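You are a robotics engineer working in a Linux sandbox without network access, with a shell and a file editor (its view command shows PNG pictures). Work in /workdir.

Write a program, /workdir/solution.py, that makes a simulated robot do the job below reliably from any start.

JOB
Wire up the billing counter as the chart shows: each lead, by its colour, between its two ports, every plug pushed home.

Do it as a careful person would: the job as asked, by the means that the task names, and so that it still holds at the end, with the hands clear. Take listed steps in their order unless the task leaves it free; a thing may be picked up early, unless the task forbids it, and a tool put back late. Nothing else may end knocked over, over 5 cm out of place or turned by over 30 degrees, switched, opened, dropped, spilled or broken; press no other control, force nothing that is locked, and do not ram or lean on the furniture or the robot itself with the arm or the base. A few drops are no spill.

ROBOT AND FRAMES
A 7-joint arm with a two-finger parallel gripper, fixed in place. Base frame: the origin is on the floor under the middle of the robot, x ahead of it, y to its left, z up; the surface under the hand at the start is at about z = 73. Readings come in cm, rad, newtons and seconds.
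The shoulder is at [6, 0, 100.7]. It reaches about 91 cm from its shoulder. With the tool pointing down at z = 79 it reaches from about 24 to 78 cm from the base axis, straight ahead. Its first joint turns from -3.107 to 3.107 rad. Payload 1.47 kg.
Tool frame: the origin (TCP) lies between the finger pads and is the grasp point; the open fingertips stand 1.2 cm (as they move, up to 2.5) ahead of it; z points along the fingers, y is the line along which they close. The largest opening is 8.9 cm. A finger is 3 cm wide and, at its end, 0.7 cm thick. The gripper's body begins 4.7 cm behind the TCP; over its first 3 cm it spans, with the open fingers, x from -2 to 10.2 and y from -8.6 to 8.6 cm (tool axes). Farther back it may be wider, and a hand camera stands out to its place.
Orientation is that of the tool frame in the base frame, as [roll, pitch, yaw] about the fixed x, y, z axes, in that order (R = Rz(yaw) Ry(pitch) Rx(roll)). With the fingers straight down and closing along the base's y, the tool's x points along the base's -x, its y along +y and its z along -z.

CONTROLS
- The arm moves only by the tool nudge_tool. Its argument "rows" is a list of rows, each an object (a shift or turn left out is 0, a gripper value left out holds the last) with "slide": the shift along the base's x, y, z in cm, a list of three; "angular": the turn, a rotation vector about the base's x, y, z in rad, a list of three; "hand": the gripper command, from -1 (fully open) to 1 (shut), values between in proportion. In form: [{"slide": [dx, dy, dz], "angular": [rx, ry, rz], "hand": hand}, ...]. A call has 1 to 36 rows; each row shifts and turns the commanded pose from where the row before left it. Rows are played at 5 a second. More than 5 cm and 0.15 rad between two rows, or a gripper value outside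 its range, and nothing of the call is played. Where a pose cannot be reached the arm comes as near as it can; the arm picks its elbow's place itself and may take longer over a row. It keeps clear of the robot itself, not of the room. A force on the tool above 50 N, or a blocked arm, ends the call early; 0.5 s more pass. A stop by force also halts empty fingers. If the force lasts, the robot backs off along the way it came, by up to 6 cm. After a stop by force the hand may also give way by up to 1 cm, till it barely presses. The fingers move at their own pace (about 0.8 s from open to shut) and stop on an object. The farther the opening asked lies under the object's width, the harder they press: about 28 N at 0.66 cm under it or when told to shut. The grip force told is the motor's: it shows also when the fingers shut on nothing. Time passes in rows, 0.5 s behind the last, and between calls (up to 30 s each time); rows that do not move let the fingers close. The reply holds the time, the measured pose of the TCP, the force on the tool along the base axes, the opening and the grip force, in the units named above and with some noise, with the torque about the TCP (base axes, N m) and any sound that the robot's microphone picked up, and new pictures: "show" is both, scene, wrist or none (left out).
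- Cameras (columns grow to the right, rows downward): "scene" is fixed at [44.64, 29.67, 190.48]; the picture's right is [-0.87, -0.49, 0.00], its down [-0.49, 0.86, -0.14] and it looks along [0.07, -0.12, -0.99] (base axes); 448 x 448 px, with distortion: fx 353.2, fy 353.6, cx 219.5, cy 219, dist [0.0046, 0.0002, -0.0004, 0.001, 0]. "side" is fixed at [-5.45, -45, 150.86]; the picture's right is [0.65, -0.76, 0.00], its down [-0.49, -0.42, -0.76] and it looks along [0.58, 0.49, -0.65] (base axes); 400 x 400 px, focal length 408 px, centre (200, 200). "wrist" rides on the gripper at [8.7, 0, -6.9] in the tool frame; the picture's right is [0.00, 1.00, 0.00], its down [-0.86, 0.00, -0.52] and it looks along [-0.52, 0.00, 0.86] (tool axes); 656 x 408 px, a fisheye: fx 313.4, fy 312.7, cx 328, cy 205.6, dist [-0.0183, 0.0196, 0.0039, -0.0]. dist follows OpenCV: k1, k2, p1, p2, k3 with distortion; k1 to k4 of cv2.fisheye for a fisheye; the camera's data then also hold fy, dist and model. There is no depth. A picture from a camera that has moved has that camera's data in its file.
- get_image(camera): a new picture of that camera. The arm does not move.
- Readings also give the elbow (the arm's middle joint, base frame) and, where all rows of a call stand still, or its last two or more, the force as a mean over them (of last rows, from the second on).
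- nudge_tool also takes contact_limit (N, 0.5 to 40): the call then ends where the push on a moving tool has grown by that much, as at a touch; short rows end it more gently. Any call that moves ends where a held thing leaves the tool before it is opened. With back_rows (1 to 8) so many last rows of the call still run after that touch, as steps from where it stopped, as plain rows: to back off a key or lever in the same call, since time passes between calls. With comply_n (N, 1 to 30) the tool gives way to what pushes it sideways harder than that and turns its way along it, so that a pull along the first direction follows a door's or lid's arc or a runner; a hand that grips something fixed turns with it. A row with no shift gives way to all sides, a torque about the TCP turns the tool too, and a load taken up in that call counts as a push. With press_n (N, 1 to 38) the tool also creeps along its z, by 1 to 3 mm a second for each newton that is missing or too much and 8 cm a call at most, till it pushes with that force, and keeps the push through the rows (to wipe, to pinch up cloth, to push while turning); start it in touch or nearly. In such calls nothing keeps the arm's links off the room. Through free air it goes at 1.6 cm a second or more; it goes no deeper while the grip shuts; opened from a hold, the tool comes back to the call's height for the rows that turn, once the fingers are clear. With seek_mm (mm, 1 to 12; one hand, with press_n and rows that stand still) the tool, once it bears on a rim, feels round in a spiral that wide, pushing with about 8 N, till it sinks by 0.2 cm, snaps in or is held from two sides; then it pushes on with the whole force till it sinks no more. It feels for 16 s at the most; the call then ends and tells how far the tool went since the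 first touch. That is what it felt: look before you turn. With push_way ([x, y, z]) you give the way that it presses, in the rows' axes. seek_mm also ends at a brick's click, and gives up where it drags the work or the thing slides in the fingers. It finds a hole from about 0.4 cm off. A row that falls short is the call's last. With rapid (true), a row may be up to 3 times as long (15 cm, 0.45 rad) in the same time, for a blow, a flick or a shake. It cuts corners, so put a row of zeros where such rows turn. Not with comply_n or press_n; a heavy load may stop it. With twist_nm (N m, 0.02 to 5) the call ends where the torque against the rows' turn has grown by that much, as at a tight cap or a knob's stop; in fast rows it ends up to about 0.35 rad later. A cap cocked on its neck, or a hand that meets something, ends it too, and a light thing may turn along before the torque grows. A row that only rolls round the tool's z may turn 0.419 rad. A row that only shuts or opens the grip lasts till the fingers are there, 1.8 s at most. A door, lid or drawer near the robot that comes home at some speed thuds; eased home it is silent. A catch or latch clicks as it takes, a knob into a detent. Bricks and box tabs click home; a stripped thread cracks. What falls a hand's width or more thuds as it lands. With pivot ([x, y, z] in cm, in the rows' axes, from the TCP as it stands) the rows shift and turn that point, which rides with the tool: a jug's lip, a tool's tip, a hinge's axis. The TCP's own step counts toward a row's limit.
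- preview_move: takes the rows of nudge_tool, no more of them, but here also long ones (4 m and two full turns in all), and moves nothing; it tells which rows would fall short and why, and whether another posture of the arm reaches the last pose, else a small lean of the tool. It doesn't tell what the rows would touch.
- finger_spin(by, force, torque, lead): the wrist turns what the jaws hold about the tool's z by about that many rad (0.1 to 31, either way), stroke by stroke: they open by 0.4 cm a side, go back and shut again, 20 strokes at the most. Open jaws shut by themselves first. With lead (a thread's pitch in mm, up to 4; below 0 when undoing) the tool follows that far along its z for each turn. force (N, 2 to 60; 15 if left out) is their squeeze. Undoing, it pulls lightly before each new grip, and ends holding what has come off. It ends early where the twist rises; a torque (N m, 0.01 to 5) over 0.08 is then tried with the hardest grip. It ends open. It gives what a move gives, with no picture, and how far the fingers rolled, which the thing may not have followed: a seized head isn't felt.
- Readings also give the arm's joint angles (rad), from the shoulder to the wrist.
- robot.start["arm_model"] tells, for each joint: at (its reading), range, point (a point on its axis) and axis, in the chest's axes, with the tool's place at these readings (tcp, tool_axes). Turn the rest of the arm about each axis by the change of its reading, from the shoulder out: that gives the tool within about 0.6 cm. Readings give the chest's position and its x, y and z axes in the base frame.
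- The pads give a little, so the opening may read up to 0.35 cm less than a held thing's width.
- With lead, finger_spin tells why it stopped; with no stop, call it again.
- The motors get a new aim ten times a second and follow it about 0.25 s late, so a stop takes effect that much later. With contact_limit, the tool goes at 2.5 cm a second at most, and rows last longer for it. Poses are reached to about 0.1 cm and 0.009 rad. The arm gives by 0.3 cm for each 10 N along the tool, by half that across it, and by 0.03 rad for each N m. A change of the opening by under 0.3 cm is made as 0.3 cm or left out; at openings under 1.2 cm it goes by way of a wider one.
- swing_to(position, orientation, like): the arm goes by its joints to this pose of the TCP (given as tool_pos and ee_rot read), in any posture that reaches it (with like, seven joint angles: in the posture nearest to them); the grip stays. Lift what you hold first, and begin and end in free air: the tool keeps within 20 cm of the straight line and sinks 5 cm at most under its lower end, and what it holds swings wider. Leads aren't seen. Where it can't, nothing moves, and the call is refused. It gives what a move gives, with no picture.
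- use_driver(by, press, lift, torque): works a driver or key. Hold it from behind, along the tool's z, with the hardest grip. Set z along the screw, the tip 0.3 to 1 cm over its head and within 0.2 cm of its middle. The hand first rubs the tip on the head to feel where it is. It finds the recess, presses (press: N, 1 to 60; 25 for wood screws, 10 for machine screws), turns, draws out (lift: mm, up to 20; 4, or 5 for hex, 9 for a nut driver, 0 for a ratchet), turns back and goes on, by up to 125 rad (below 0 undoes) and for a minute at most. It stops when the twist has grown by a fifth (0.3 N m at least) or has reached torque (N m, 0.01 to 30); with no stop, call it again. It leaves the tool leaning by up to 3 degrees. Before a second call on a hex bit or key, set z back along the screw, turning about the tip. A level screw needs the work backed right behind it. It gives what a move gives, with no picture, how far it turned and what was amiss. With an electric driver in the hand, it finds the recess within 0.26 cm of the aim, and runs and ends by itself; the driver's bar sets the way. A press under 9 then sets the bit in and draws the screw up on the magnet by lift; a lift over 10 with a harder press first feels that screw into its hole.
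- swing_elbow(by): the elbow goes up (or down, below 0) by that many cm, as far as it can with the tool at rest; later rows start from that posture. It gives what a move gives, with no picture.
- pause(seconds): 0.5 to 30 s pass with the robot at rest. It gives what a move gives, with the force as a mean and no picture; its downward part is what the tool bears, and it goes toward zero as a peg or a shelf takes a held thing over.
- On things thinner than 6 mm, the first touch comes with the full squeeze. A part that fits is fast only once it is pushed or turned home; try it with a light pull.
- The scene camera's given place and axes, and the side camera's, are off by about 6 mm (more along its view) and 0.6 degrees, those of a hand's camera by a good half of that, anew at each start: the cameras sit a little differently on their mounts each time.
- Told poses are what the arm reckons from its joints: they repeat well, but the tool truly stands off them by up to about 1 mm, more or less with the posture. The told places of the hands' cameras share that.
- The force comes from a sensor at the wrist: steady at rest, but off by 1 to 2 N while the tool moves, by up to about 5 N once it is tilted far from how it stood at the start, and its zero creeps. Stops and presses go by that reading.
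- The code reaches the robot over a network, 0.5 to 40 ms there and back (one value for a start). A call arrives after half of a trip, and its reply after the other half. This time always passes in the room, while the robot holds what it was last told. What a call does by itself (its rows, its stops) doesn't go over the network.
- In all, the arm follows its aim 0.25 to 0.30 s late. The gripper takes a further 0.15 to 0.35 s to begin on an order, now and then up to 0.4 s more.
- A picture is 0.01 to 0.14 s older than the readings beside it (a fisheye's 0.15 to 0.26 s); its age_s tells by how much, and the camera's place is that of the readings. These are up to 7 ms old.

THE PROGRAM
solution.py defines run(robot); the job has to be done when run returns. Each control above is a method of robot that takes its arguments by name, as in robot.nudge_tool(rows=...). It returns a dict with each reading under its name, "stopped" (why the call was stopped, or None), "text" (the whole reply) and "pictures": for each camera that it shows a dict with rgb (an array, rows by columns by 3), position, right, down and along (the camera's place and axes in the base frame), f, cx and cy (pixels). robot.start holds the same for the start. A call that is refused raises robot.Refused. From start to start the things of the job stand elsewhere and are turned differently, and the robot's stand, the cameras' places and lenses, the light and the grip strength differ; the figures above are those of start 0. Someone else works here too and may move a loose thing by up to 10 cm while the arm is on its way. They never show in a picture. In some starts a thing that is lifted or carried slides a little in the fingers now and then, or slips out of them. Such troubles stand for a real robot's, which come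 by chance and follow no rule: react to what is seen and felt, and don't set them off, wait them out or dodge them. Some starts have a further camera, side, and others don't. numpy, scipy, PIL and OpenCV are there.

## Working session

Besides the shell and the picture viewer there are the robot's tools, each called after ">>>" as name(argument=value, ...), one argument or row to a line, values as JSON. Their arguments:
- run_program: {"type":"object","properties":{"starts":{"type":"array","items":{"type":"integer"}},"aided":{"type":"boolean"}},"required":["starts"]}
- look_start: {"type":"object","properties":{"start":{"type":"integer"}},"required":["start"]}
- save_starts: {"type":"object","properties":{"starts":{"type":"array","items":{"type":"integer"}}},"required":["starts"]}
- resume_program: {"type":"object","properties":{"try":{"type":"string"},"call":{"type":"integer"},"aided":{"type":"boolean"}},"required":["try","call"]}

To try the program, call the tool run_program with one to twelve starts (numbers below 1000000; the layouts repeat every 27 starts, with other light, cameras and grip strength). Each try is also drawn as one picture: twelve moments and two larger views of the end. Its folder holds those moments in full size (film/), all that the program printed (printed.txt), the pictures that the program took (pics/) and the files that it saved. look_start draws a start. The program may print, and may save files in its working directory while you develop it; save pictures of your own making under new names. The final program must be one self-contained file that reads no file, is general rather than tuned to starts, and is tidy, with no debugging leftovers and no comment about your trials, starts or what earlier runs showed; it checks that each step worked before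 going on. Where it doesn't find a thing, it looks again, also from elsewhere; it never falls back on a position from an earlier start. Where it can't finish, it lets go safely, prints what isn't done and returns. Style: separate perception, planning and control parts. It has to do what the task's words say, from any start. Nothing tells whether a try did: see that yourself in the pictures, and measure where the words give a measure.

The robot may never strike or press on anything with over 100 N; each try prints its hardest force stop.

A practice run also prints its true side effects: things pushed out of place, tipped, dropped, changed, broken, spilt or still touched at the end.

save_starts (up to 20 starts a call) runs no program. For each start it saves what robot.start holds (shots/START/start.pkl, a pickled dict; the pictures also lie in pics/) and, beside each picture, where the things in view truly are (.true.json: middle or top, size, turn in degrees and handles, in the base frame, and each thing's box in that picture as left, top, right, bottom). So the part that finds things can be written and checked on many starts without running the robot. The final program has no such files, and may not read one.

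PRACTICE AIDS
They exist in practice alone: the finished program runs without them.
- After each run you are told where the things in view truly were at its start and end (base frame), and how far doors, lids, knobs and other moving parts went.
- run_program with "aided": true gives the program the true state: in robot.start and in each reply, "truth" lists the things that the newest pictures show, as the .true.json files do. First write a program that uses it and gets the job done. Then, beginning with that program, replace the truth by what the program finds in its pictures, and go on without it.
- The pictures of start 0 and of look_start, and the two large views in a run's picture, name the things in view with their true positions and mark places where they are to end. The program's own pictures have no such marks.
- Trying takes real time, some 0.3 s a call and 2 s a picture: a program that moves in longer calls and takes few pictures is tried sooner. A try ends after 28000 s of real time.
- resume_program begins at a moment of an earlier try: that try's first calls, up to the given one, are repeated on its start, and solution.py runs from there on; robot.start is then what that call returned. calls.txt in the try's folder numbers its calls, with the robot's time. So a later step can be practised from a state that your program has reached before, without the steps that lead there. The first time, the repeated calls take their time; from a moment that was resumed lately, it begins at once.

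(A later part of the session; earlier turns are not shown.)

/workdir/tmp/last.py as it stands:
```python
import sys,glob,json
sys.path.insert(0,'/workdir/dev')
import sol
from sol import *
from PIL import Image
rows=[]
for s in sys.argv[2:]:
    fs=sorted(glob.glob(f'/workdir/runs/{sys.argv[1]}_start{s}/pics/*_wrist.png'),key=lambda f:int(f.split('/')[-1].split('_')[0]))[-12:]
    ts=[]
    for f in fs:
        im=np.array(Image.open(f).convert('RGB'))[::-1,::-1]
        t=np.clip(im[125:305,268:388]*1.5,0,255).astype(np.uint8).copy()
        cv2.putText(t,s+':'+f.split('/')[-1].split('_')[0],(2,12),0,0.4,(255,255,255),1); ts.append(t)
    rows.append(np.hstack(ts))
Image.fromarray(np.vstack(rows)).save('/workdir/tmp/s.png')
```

>>> run_program(
  starts=[111,112,113,114,115,116,117,118,119,120,121,122],
)

```text
start 111: the program ran to its end; ended at 1199 s after 468 calls; force stops 0; side effects: none; picture: runs/053_start111/film.png
truly, at the start (base frame, cm): yellow lead middle [37.1, 39.3, 73.4]; yellow plug middle [48.2, 47.9, 73.7], turned -66.0 degrees; yellow plug middle [51.4, 41.5, 73.8], turned -67.0 degrees; blue lead middle [39.4, 36.9, 73.4]; blue plug middle [53.3, 33.6, 73.6], turned -115.0 degrees; blue plug middle [49.7, 27.4, 73.6], turned -121.0 degrees; purple lead middle [35.7, 21.8, 73.3]; purple plug middle [49.8, 21.2, 73.6], turned -107.0 degrees; purple plug middle [47.7, 14.3, 73.6], turned -107.0 degrees; green lead middle [27.5, 5.9, 73.3]; green plug middle [41.0, 10.1, 73.7], turned -87.0 degrees; green plug middle [41.4, 2.9, 73.7], turned -87.0 degrees; red lead middle [38.4, -13.6, 73.3]; red plug middle [51.9, -9.5, 73.7], turned -88.0 degrees; red plug middle [52.2, -16.7, 73.7], turned -88.0 degrees;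 orange lead middle [44.4, -43.0, 73.3]
truly, at the end (base frame, cm): yellow lead middle [43.4, 27.9, 76.4]; yellow plug middle [55.1, 39.5, 77.0], turned -90.0 degrees; yellow plug middle [55.1, 15.3, 83.4], turned -91.0 degrees; blue lead middle [44.9, 32.9, 76.4]; blue plug middle [54.9, 49.5, 77.0], turned -89.0 degrees; blue plug middle [54.9, 19.4, 83.3], turned -90.0 degrees; purple lead middle [42.6, 19.3, 76.7]; purple plug middle [54.9, 29.5, 77.0], turned -89.0 degrees; purple plug middle [54.9, 11.0, 83.3], turned -90.0 degrees; green lead middle [41.6, -7.8, 74.7]; green plug middle [55.1, -3.2, 77.0], turned -90.0 degrees; green plug middle [55.1, -11.5, 77.0], turned -90.0 degrees; red lead middle [45.1, -12.8, 76.6]; red plug middle [55.0, 2.6, 83.4], turned -90.0 degrees; red plug middle [55.0, -29.5, 76.9], turned -91.0 degrees; orange lead middle [43.2, -5.1, 76.9]
All plugs are home.

start 112: the program ran to its end; ended at 1131 s after 436 calls; force stops 0; side effects: none; picture: runs/053_start112/film.png
truly, at the start (base frame, cm): yellow lead middle [29.9, 46.3, 73.3]; yellow plug middle [43.2, 51.4, 73.7], turned -84.0 degrees; yellow plug middle [44.0, 44.2, 73.7], turned -84.0 degrees; blue lead middle [35.0, 27.1, 73.3]; blue plug middle [47.9, 32.7, 73.6], turned -82.0 degrees; blue plug middle [49.0, 25.5, 73.6], turned -82.0 degrees; purple lead middle [31.3, 15.0, 73.3]; purple plug middle [44.7, 20.9, 73.6], turned -79.0 degrees; purple plug middle [44.7, 14.3, 73.6], turned -78.0 degrees; green lead middle [35.1, 6.1, 73.4]; green plug middle [49.3, 7.3, 73.7], turned -99.0 degrees; green plug middle [48.1, 0.4, 73.7], turned -105.0 degrees; red lead middle [35.4, -8.1, 73.3]; red plug middle [48.4, -13.6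, 73.7], turned -128.0 degrees; red plug middle [44.0, -19.3, 73.7], turned -128.0 degrees; orange lead middle [37.5, -26.3, 73.3]
truly, at the end (base frame, cm): yellow lead middle [43.6, 28.4, 76.8]; yellow plug middle [55.1, 39.5, 76.9], turned -90.0 degrees; yellow plug middle [55.1, 15.3, 83.4], turned -90.0 degrees; blue lead middle [44.6, 32.2, 76.8]; blue plug middle [54.8, 49.4, 77.0], turned -85.0 degrees; blue plug middle [54.9, 19.5, 83.3], turned -91.0 degrees; purple lead middle [42.7, 18.6, 77.0]; purple plug middle [54.9, 29.5, 77.0], turned -88.0 degrees; purple plug middle [54.9, 11.0, 83.3], turned -90.0 degrees; green lead middle [41.6, -6.9, 74.7]; green plug middle [55.1, -3.2, 77.0], turned -90.0 degrees; green plug middle [55.1, -11.5, 77.0], turned -90.0 degrees; red lead middle [45.2, -12.9, 76.3]; red plug middle [54.9, 2.6, 83.3], turned -89.0 degrees; red plug middle [54.9, -29.5, 76.9], turned -90.0 degrees; orange lead middle [43.2, -5.1, 76.8]
All plugs are home.

start 113: the program ran to its end; ended at 1311 s after 492 calls; force stops 0; side effects: none; picture: runs/053_start113/film.png
truly, at the start (base frame, cm): yellow lead middle [13.5, 47.1, 73.3]; yellow plug middle [12.0, 61.3, 73.7], turned -9.0 degrees; yellow plug middle [19.1, 60.3, 73.7], turned -9.0 degrees; blue lead middle [19.2, 34.5, 73.3]; blue plug middle [21.6, 49.0, 73.6], turned -19.0 degrees; blue plug middle [27.3, 45.0, 73.6], turned -27.0 degrees; purple lead middle [31.5, 34.2, 73.3]; purple plug middle [37.0, 47.1, 73.6], turned -36.0 degrees; purple plug middle [42.8, 42.8, 73.6], turned -42.0 degrees; green lead middle [38.0, 19.2, 73.3]; green plug middle [47.4, 29.9, 73.7], turned -56.0 degrees; green plug middle [51.4, 24.0, 73.7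], turned -56.0 degrees; red lead middle [59.6, 8.6, 73.8]; red plug middle [59.5, 22.6, 73.7], turned -15.0 degrees; red plug middle [66.5, 20.7, 73.7], turned -15.0 degrees; orange lead middle [50.0, 4.3, 73.3]
truly, at the end (base frame, cm): yellow lead middle [28.8, 47.3, 76.6]; yellow plug middle [28.7, 63.4, 76.9], turned -45.0 degrees; yellow plug middle [45.9, 46.2, 83.4], turned -46.0 degrees; blue lead middle [26.1, 51.3, 76.4]; blue plug middle [21.5, 70.3, 77.0], turned -43.0 degrees; blue plug middle [42.8, 49.0, 83.4], turned -44.0 degrees; purple lead middle [34.0, 40.3, 76.5]; purple plug middle [35.7, 56.1, 76.9], turned -44.0 degrees; purple plug middle [48.7, 43.1, 83.3], turned -45.0 degrees; green lead middle [49.7, 26.1, 75.7]; green plug middle [58.9, 33.2, 77.0], turned -46.0 degrees; green plug middle [64.7, 27.4, 77.0], turned -47.0 degrees; red lead middle [57.7, 20.1, 77.0]; red plug middle [54.7, 37.1, 83.3], turned -45.0 degrees; red plug middle [77.3, 14.5, 76.9], turned -47.0 degrees; orange lead middle [53.4, 22.8, 77.0]
All plugs are home.

start 114: the program ran to its end; ended at 1429 s after 525 calls; force stops 0; side effects: none; picture: runs/053_start114/film.png
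truly, at the start (base frame, cm): yellow lead middle [45.4, 31.9, 73.3]; yellow plug middle [54.1, 43.2, 73.7], turned -52.0 degrees; yellow plug middle [58.5, 37.6, 73.7], turned -52.0 degrees; blue lead middle [28.6, 14.4, 73.2]; blue plug middle [42.7, 14.7, 73.6], turned -103.0 degrees; blue plug middle [41.0, 7.8, 73.6], turned -104.0 degrees; purple lead middle [41.1, 8.2, 73.3]; purple plug middle [55.0, 10.5, 73.6], turned -95.0 degrees; purple plug middle [54.4, 3.3, 73.6], turned -95.0 degrees; green lead middle [42.9, -14.2, 73.7]; green plug middle [52.0, -3.5, 73.7], turned -55.0 degrees; green plug middle [56.1, -9.4, 73.7], turned -55.0 degrees; red lead middle [31.9, -16.0, 73.3]; red plug middle [45.8, -18.2, 73.7], turned -114.0 degrees; red plug middle [42.9, -24.8, 73.7], turned -114.0 degrees; orange lead middle [42.9, -35.6, 73.3]
truly, at the end (base frame, cm): yellow lead middle [50.8, 15.8, 75.6]; yellow plug middle [60.1, 29.6, 77.0], turned -91.0 degrees; yellow plug middle [60.1, 5.2, 83.3], turned -90.0 degrees; blue lead middle [52.2, 21.5, 76.8]; blue plug middle [59.9, 39.5, 77.0], turned -88.0 degrees; blue plug middle [59.9, 9.4, 83.4], turned -90.0 degrees; purple lead middle [48.7, 12.1, 76.7]; purple plug middle [59.9, 19.6, 76.9], turned -92.0 degrees; purple plug middle [59.9, 1.0, 83.5], turned -90.0 degrees; green lead middle [46.7, -17.8, 75.1]; green plug middle [60.1, -13.2, 76.9], turned -90.0 degrees; green plug middle [60.1, -21.5, 77.0], turned -90.0 degrees; red lead middle [50.6, -22.2, 76.1]; red plug middle [59.9, -7.3, 83.4], turned -93.0 degrees; red plug middle [59.9, -39.4, 76.9], turned -91.0 degrees; orange lead middle [48.2, -14.7, 76.8]
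Setback: the blue plug did not go into its port.
All plugs are home.

start 115: the program ran to its end; ended at 1181 s after 434 calls; force stops 0; side effects: none; picture: runs/053_start115/film.png
truly, at the start (base frame, cm): yellow lead middle [-2.5, 60.3, 73.3]; yellow plug middle [8.6, 69.2, 73.7], turned -66.0 degrees; yellow plug middle [11.6, 62.7, 73.7], turned -66.0 degrees; blue lead middle [19.5, 47.6, 73.3]; blue plug middle [27.4, 59.3, 73.6], turned -49.0 degrees; blue plug middle [32.1, 53.8, 73.6], turned -49.0 degrees; purple lead middle [26.7, 35.9, 73.3]; purple plug middle [34.1, 47.9, 73.6], turned -46.0 degrees; purple plug middle [39.1, 42.6, 73.6], turned -46.0 degrees; green lead middle [37.2, 27.5, 73.3]; green plug middle [42.5, 40.7, 73.7], turned -37.0 degrees; green plug middle [48.3, 36.4, 73.7], turned -37.0 degrees; red lead middle [47.4, 13.6, 73.3]; red plug middle [53.8, 26.1, 73.7], turned -42.0 degrees; red plug middle [59.1, 21.3, 73.7], turned -42.0 degrees; orange lead middle [62.4, -5.0, 73.3]
truly, at the end (base frame, cm): yellow lead middle [25.0, 50.4, 76.7]; yellow plug middle [25.2, 66.9, 77.0], turned -46.0 degrees; yellow plug middle [42.3, 49.8, 83.4], turned -46.0 degrees; blue lead middle [22.5, 55.0, 76.5]; blue plug middle [18.0, 73.8, 77.0], turned -43.0 degrees; blue plug middle [39.3, 52.6, 83.4], turned -45.0 degrees; purple lead middle [30.3, 44.0, 76.8]; purple plug middle [32.1, 59.7, 77.0], turned -44.0 degrees; purple plug middle [45.2, 46.6, 83.3], turned -45.0 degrees; green lead middle [49.0, 24.0, 74.6]; green plug middle [55.4, 36.7, 77.0], turned -45.0 degrees; green plug middle [61.3, 30.8, 77.0], turned -45.0 degrees; red lead middle [55.1, 22.8, 76.5]; red plug middle [51.2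, 40.7, 83.3], turned -45.0 degrees; red plug middle [73.8, 18.0, 76.9], turned -45.0 degrees; orange lead middle [48.1, 27.1, 76.8]
All plugs are home.

start 116: the program ran to its end; ended at 1477 s after 517 calls; force stops 0; side effects: none; picture: runs/053_start116/film.png
truly, at the start (base frame, cm): yellow lead middle [31.2, 43.3, 73.3]; yellow plug middle [45.3, 45.8, 73.7], turned -94.0 degrees; yellow plug middle [44.7, 38.6, 73.7], turned -94.0 degrees; blue lead middle [34.2, 27.9, 73.4]; blue plug middle [48.3, 29.2, 73.6], turned -102.0 degrees; blue plug middle [46.9, 22.0, 73.6], turned -97.0 degrees; purple lead middle [43.8, 22.0, 73.3]; purple plug middle [58.0, 23.9, 73.6], turned -96.0 degrees; purple plug middle [56.6, 16.8, 73.6], turned -96.0 degrees; green lead middle [40.4, -5.6, 73.3]; green plug middle [53.7, -0.9, 73.7], turned -92.0 degrees; green plug middle [54.5, -8.2, 73.7], turned -84.0 degrees; red lead middle [30.2, -7.7, 73.3]; red plug middle [43.4, -4.7, 73.7], turned -98.0 degrees; red plug middle [44.1, -12.2, 73.7], turned -92.0 degrees; orange lead middle [33.3, -27.6, 73.3]
truly, at the end (base frame, cm): yellow lead middle [48.2, 21.7, 76.8]; yellow plug middle [60.1, 34.5, 76.9], turned -90.0 degrees; yellow plug middle [60.1, 10.2, 83.4], turned -90.0 degrees; blue lead middle [49.4, 28.8, 76.7]; blue plug middle [59.9, 44.5, 77.0], turned -88.0 degrees; blue plug middle [59.9, 14.4, 83.4], turned -91.0 degrees; purple lead middle [47.6, 14.5, 76.7]; purple plug middle [59.9, 24.5, 77.0], turned -90.0 degrees; purple plug middle [59.9, 6.0, 83.3], turned -90.0 degrees; green lead middle [50.6, -12.1, 77.3]; green plug middle [60.1, -8.2, 77.0], turned -89.0 degrees; green plug middle [60.1, -16.4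, 77.0], turned -92.0 degrees; red lead middle [51.1, -17.0, 77.1]; red plug middle [60.0, -2.4, 83.4], turned -90.0 degrees; red plug middle [60.0, -34.4, 77.0], turned -91.0 degrees; orange lead middle [48.3, -9.8, 76.6]
Setback: the lead caught on something.
All plugs are home.

start 117: the program ran to its end; ended at 1359 s after 490 calls; force stops 0; side effects: none; picture: runs/053_start117/film.png
truly, at the start (base frame, cm): yellow lead middle [40.6, 47.0, 73.3]; yellow plug middle [54.9, 46.7, 73.7], turned -106.0 degrees; yellow plug middle [53.0, 39.8, 73.7], turned -106.0 degrees; blue lead middle [32.5, 27.4, 73.4]; blue plug middle [46.7, 27.7, 73.6], turned -104.0 degrees; blue plug middle [44.9, 20.7, 73.6], turned -104.0 degrees; purple lead middle [39.5, 17.5, 73.3]; purple plug middle [52.5, 13.3, 73.6], turned -126.0 degrees; purple plug middle [49.2, 6.9, 73.6], turned -123.0 degrees; green lead middle [34.1, -2.1, 73.3]; green plug middle [48.2, 0.5, 73.7], turned -94.0 degrees; green plug middle [47.6, -6.7, 73.7], turned -95.0 degrees; red lead middle [46.3, -13.5, 73.3]; red plug middle [59.5, -18.6, 73.7], turned -126.0 degrees; red plug middle [55.3, -24.4, 73.7], turned -126.0 degrees; orange lead middle [34.7, -25.3, 73.3]
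truly, at the end (base frame, cm): yellow lead middle [48.3, 22.0, 76.6]; yellow plug middle [60.1, 34.5, 76.9], turned -90.0 degrees; yellow plug middle [60.1, 10.3, 83.4], turned -91.0 degrees; blue lead middle [49.8, 28.8, 76.1]; blue plug middle [59.8, 44.4, 76.9], turned -86.0 degrees; blue plug middle [59.9, 14.5, 83.3], turned -91.0 degrees; purple lead middle [47.5, 14.4, 76.8]; purple plug middle [59.9, 24.5, 77.0], turned -88.0 degrees; purple plug middle [59.9, 6.0, 83.3], turned -90.0 degrees; green lead middle [46.5, -12.6, 75.0]; green plug middle [60.1, -8.2, 77.0], turned -90.0 degrees; green plug middle [60.1, -16.5, 77.0], turned -90.0 degrees; red lead middle [50.4, -17.3, 76.3]; red plug middle [59.9, -2.3, 83.3], turned -92.0 degrees; red plug middle [60.0, -34.4, 77.0], turned -91.0 degrees; orange lead middle [48.1, -9.9, 77.2]
Setback: the lead caught on something.
All plugs are home.

start 118: the program ran to its end; ended at 1073 s after 390 calls; force stops 0; side effects: none; picture: runs/053_start118/film.png
truly, at the start (base frame, cm): yellow lead middle [41.8, 60.7, 73.3]; yellow plug middle [56.1, 61.1, 73.7], turned -103.0 degrees; yellow plug middle [54.4, 54.0, 73.7], turned -103.0 degrees; blue lead middle [40.8, 40.0, 73.3]; blue plug middle [54.5, 43.5, 73.6], turned -90.0 degrees; blue plug middle [54.4, 36.3, 73.6], turned -90.0 degrees; purple lead middle [42.1, 28.8, 73.3]; purple plug middle [56.1, 27.4, 73.6], turned -110.0 degrees; purple plug middle [53.6, 20.6, 73.6], turned -110.0 degrees; green lead middle [38.4, 13.5, 73.3]; green plug middle [52.5, 11.3, 73.7], turned -114.0 degrees; green plug middle [49.6, 4.7, 73.7], turned -114.0 degrees; red lead middle [35.4, 0.1, 73.3]; red plug middle [48.8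, -4.0, 73.7], turned -121.0 degrees; red plug middle [45.3, -10.0, 73.7], turned -126.0 degrees; orange lead middle [42.6, -14.1, 73.3]
truly, at the end (base frame, cm): yellow lead middle [48.2, 31.7, 76.8]; yellow plug middle [60.1, 44.5, 77.0], turned -89.0 degrees; yellow plug middle [60.1, 20.3, 83.4], turned -90.0 degrees; blue lead middle [49.5, 38.9, 76.7]; blue plug middle [59.9, 54.5, 77.0], turned -90.0 degrees; blue plug middle [59.9, 24.4, 83.4], turned -90.0 degrees; purple lead middle [47.5, 24.4, 76.7]; purple plug middle [59.9, 34.5, 76.9], turned -89.0 degrees; purple plug middle [59.9, 16.0, 83.3], turned -90.0 degrees; green lead middle [46.6, -2.5, 74.8]; green plug middle [60.1, 1.8, 77.0], turned -90.0 degrees; green plug middle [60.1, -6.5, 77.0], turned -90.0 degrees; red lead middle [50.1, -7.7, 76.4]; red plug middle [59.9, 7.6, 83.3], turned -90.0 degrees; red plug middle [59.9, -24.4, 76.9], turned -91.0 degrees; orange lead middle [48.1, 0.2, 77.0]
All plugs are home.

start 119: the program ran to its end; ended at 1375 s after 522 calls; force stops 0; side effects: none; picture: runs/053_start119/film.png
truly, at the start (base frame, cm): yellow lead middle [29.8, 49.9, 73.3]; yellow plug middle [43.0, 44.4, 73.7], turned -127.0 degrees; yellow plug middle [38.6, 38.6, 73.7], turned -127.0 degrees; blue lead middle [25.8, 25.2, 73.4]; blue plug middle [39.8, 27.4, 73.7], turned -96.0 degrees; blue plug middle [39.0, 20.2, 73.6], turned -96.0 degrees; purple lead middle [37.4, 28.7, 73.3]; purple plug middle [51.0, 24.8, 73.6], turned -121.0 degrees; purple plug middle [47.3, 18.6, 73.6], turned -121.0 degrees; green lead middle [36.9, -7.2, 73.4]; green plug middle [48.6, 0.7, 73.7], turned -69.0 degrees; green plug middle [51.2,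 -5.9, 73.7], turned -74.0 degrees; red lead middle [37.7, -14.5, 73.4]; red plug middle [51.6, -18.9, 73.7], turned -112.0 degrees; red plug middle [47.1, -24.1, 73.7], turned -123.0 degrees; orange lead middle [22.7, -23.2, 73.1]
truly, at the end (base frame, cm): yellow lead middle [43.6, 22.3, 77.8]; yellow plug middle [55.1, 10.2, 83.3], turned -90.0 degrees; yellow plug middle [55.1, 34.5, 77.0], turned -89.0 degrees; blue lead middle [45.3, 26.4, 76.8]; blue plug middle [54.9, 44.4, 77.0], turned -87.0 degrees; blue plug middle [54.9, 14.4, 83.3], turned -89.0 degrees; purple lead middle [43.6, 17.5, 76.9]; purple plug middle [54.9, 24.6, 76.9], turned -92.0 degrees; purple plug middle [54.9, 6.1, 83.4], turned -91.0 degrees; green lead middle [41.8, -13.5, 75.0]; green plug middle [55.1, -8.2, 77.0], turned -90.0 degrees; green plug middle [55.1, -16.5, 77.0], turned -90.0 degrees; red lead middle [48.3, -17.9, 78.4]; red plug middle [54.9, -2.4, 83.5], turned -90.0 degrees; red plug middle [55.0, -34.4, 77.0], turned -92.0 degrees; orange lead middle [43.1, -9.9, 77.1]
Setback: the fingers did not close on the plug as planned.
All plugs are home.

start 120: the program ran to its end; ended at 2623 s after 871 calls; force stops 0; side effects: none; picture: runs/053_start120/film.png
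truly, at the start (base frame, cm): yellow lead middle [1.4, 67.0, 73.3]; yellow plug middle [10.5, 78.1, 73.7], turned -54.0 degrees; yellow plug middle [14.7, 72.3, 73.7], turned -54.0 degrees; blue lead middle [13.5, 55.3, 73.3]; blue plug middle [22.1, 66.5, 73.6], turned -53.0 degrees; blue plug middle [26.5, 60.7, 73.6], turned -53.0 degrees; purple lead middle [21.2, 47.5, 73.3]; purple plug middle [30.7, 57.9, 73.6], turned -57.0 degrees; purple plug middle [34.6, 51.9, 73.6], turned -57.0 degrees; green lead middle [33.4, 33.3, 73.3]; green plug middle [39.8, 46.1, 73.7], turned -41.0 degrees; green plug middle [45.2, 41.4, 73.7], turned -41.0 degrees; red lead middle [39.6, 25.5, 73.3]; red plug middle [47.0, 37.5, 73.7], turned -46.0 degrees; red plug middle [52.0, 32.3, 73.7], turned -46.0 degrees; orange lead middle [42.3, 3.9, 73.2]
truly, at the end (base frame, cm): yellow lead middle [22.6, 53.6, 76.2]; yellow plug middle [21.7, 70.4, 77.0], turned -43.0 degrees; yellow plug middle [38.8, 53.3, 83.4], turned -46.0 degrees; blue lead middle [18.1, 58.9, 76.6]; blue plug middle [14.5, 77.4, 77.0], turned -44.0 degrees; blue plug middle [35.7, 56.1, 83.3], turned -46.0 degrees; purple lead middle [31.5, 47.8, 77.2]; purple plug middle [28.6, 63.1, 77.0], turned -42.0 degrees; purple plug middle [41.6, 50.0, 83.3], turned -44.0 degrees; green lead middle [45.2, 29.1, 74.6]; green plug middle [51.9, 40.2, 77.0], turned -45.0 degrees; green plug middle [57.7, 34.4, 77.0], turned -47.0 degrees; red lead middle [52.4, 28.0, 76.2]; red plug middle [47.6, 44.2, 83.3], turned -46.0 degrees; red plug middle [70.3, 21.6, 77.0], turned -47.0 degrees; orange lead middle [46.0, 30.8, 75.9]
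Setback: the fingers came down on something.
Setback: the fingers could not slide to the plug.
Setback: the fingers could not slide to the plug.
Setback: the fingers did not close on the plug as planned.
Setback: the fingers could not slide to the plug.
Setback: the fingers came down on something.
Setback: the lead caught on something.
Setback: the lead caught on something.
Setback: the plug slipped out of the fingers.
While putting a plug down, the lead caught on something.
Setback: the lead caught on something.
Setback: the lead caught on something.
Setback: the lead caught on something.
Setback: the green cord was not where it had been seen.
Setback: the green cord was not where it had been seen.
All plugs are home.

start 121: the program ran to its end; ended at 1088 s after 440 calls; force stops 0; side effects: none; picture: runs/053_start121/film.png
truly, at the start (base frame, cm): yellow lead middle [32.5, 43.1, 73.3]; yellow plug middle [46.6, 40.7, 73.7], turned -114.0 degrees; yellow plug middle [43.6, 34.2, 73.7], turned -114.0 degrees; blue lead middle [36.1, 23.2, 73.3]; blue plug middle [49.5, 27.7, 73.6], turned -86.0 degrees; blue plug middle [50.0, 20.5, 73.6], turned -86.0 degrees; purple lead middle [34.7, -0.4, 73.3]; purple plug middle [45.5, 8.7, 73.6], turned -65.0 degrees; purple plug middle [48.6, 2.2, 73.6], turned -65.0 degrees; green lead middle [35.7, -11.9, 73.3]; green plug middle [47.9, -4.5, 73.7], turned -73.0 degrees; green plug middle [50.0, -11.3, 73.7], turned -73.0 degrees; red lead middle [39.3, -34.0, 73.5]; red plug middle [48.3, -23.4, 73.7], turned -55.0 degrees; red plug middle [52.4, -29.3, 73.7], turned -55.0 degrees; orange lead middle [22.2, -30.2, 73.1]
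truly, at the end (base frame, cm): yellow lead middle [43.4, 18.0, 76.5]; yellow plug middle [55.1, 29.6, 77.0], turned -91.0 degrees; yellow plug middle [55.1, 5.3, 83.4], turned -91.0 degrees; blue lead middle [44.7, 23.1, 76.4]; blue plug middle [54.9, 39.5, 77.0], turned -89.0 degrees; blue plug middle [54.9, 9.4, 83.3], turned -90.0 degrees; purple lead middle [42.6, 9.4, 76.9]; purple plug middle [54.9, 19.5, 77.0], turned -89.0 degrees; purple plug middle [54.9, 1.0, 83.4], turned -90.0 degrees; green lead middle [41.7, -17.9, 74.6]; green plug middle [55.1, -13.2, 77.0], turned -89.0 degrees; green plug middle [55.1, -21.5, 77.0], turned -90.0 degrees; red lead middle [44.8, -23.0, 76.8]; red plug middle [54.9, -7.4, 83.3], turned -89.0 degrees; red plug middle [55.0, -39.5, 77.0], turned -91.0 degrees; orange lead middle [43.2, -14.8, 76.9]
All plugs are home.

start 122: the program ran to its end; ended at 1381 s after 504 calls; force stops 0; side effects: none; picture: runs/053_start122/film.png
truly, at the start (base frame, cm): yellow lead middle [6.7, 53.5, 73.3]; yellow plug middle [6.9, 67.7, 73.7], turned -15.0 degrees; yellow plug middle [13.9, 65.8, 73.7], turned -15.0 degrees; blue lead middle [13.3, 37.4, 73.3]; blue plug middle [20.3, 49.5, 73.6], turned -47.0 degrees; blue plug middle [25.4, 44.8, 73.6], turned -45.0 degrees; purple lead middle [19.0, 40.3, 73.4]; purple plug middle [29.9, 49.8, 73.6], turned -64.0 degrees; purple plug middle [32.5, 42.7, 73.6], turned -58.0 degrees; green lead middle [33.5, 30.6, 73.3]; green plug middle [42.7, 41.5, 73.7], turned -55.0 degrees; green plug middle [46.8, 35.6, 73.7], turned -55.0 degrees; red lead middle [36.3, 15.8, 73.4]; red plug middle [45.8, 26.6, 73.7], turned -58.0 degrees; red plug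 middle [49.8, 19.4, 73.7], turned -55.0 degrees; orange lead middle [50.0, 17.7, 73.3]
truly, at the end (base frame, cm): yellow lead middle [21.8, 54.9, 76.5]; yellow plug middle [21.6, 70.5, 77.0], turned -45.0 degrees; yellow plug middle [38.8, 53.3, 83.4], turned -45.0 degrees; blue lead middle [20.6, 58.7, 76.2]; blue plug middle [14.5, 77.3, 77.0], turned -42.0 degrees; blue plug middle [35.7, 56.1, 83.3], turned -46.0 degrees; purple lead middle [27.8, 47.0, 76.7]; purple plug middle [28.6, 63.2, 77.0], turned -44.0 degrees; purple plug middle [41.7, 50.2, 83.4], turned -45.0 degrees; green lead middle [42.8, 32.4, 75.4]; green plug middle [51.9, 40.3, 77.0], turned -46.0 degrees; green plug middle [57.7, 34.4, 77.0], turned -47.0 degrees; red lead middle [50.7, 27.4, 76.8]; red plug middle [47.6, 44.2, 83.3], turned -45.0 degrees; red plug middle [70.3, 21.6, 77.0], turned -47.0 degrees; orange lead middle [46.8, 29.6, 77.0]
Setback: the plug sits badly between the fingers.
All plugs are home.
```

```bash
cd /workdir; cmp solution.py dev/final_053.py && cmp solution.py runs/053_start122/solution.py && echo same; python3 tmp/last.py 053 111 112 113 114 115 116; cp tmp/s.png tmp/a.png; python3 tmp/last.py 053 117 118 119 120 121 122; cp tmp/s.png tmp/b.png
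```

```text
same
```

View /workdir/tmp/a.png

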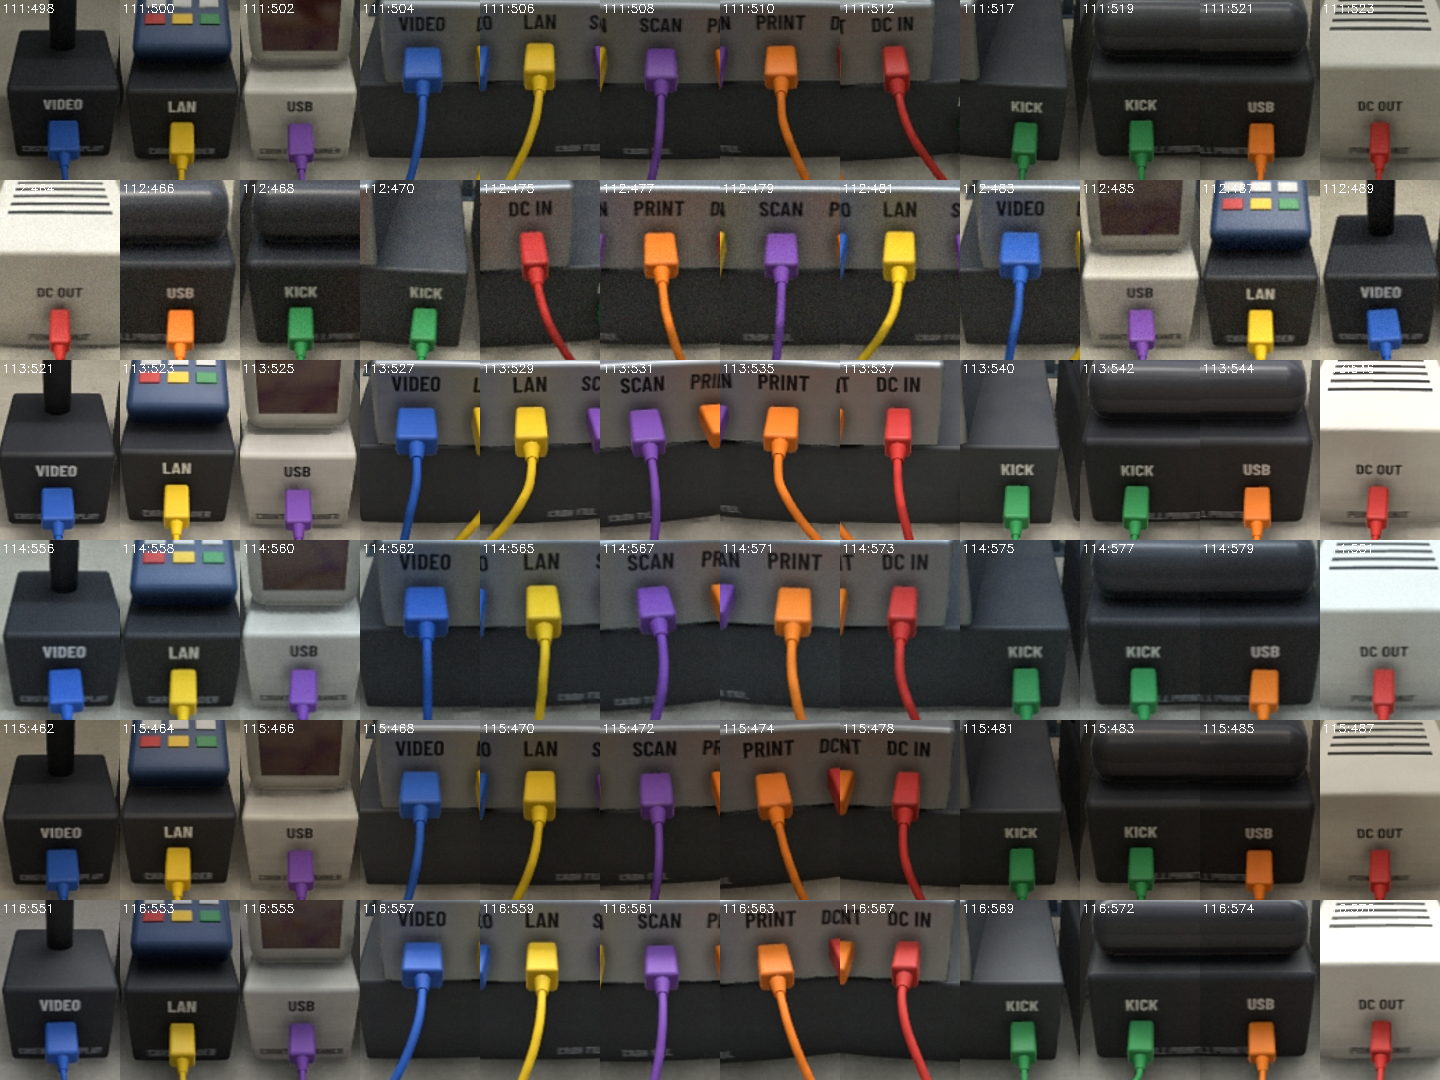

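View /workdir/tmp/b.png

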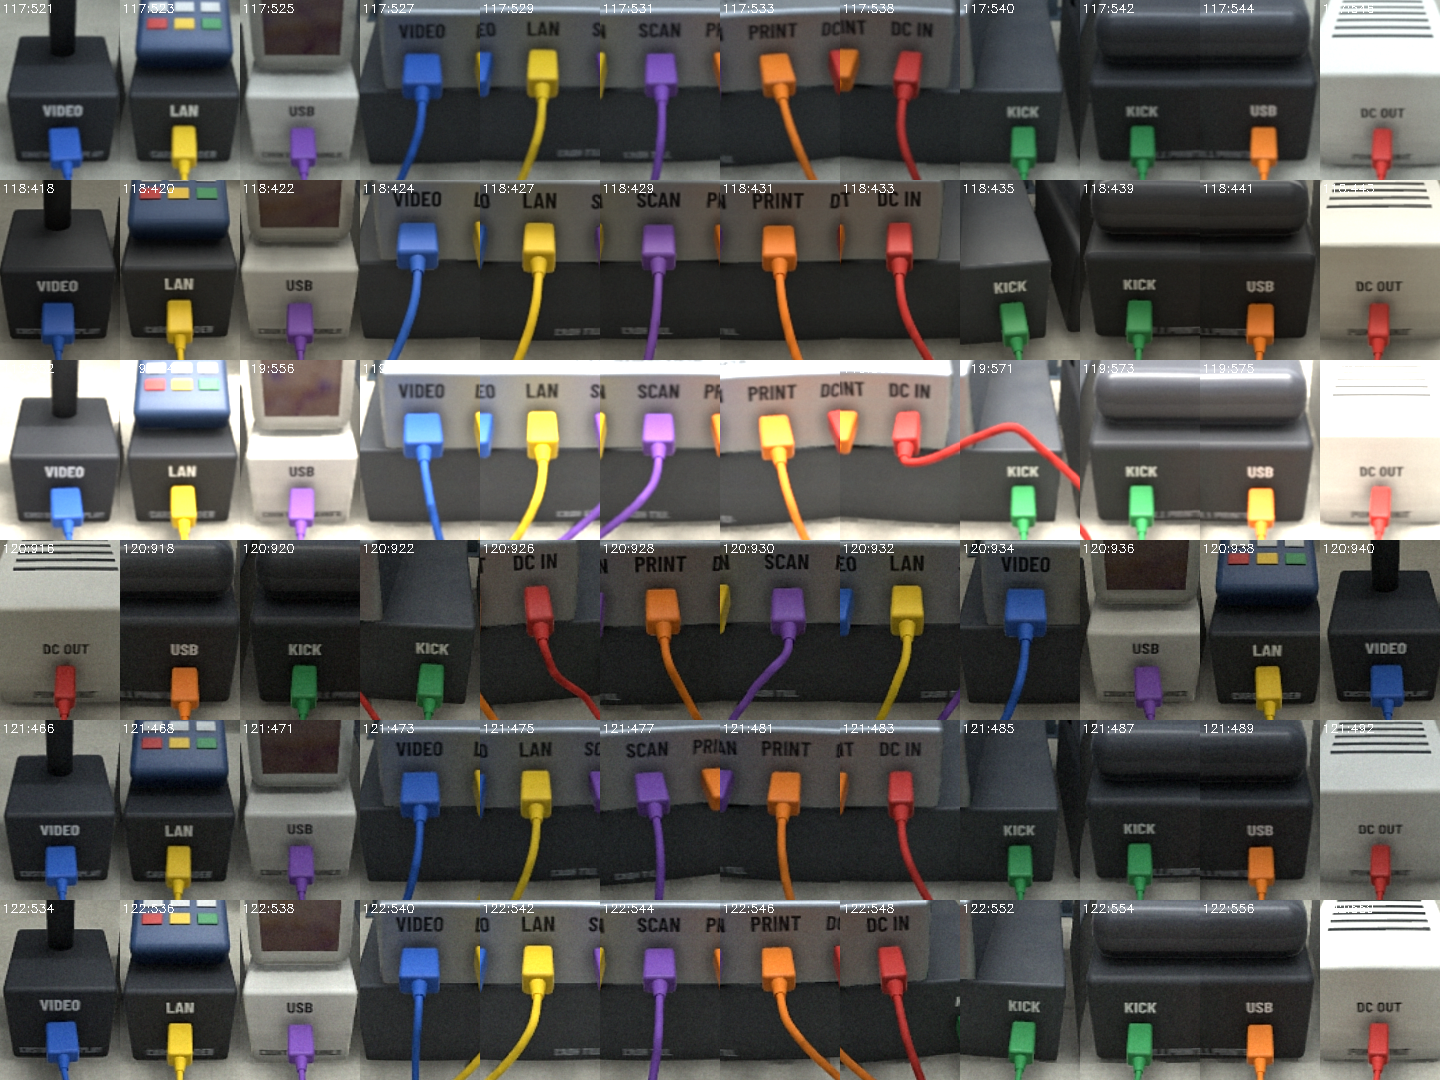

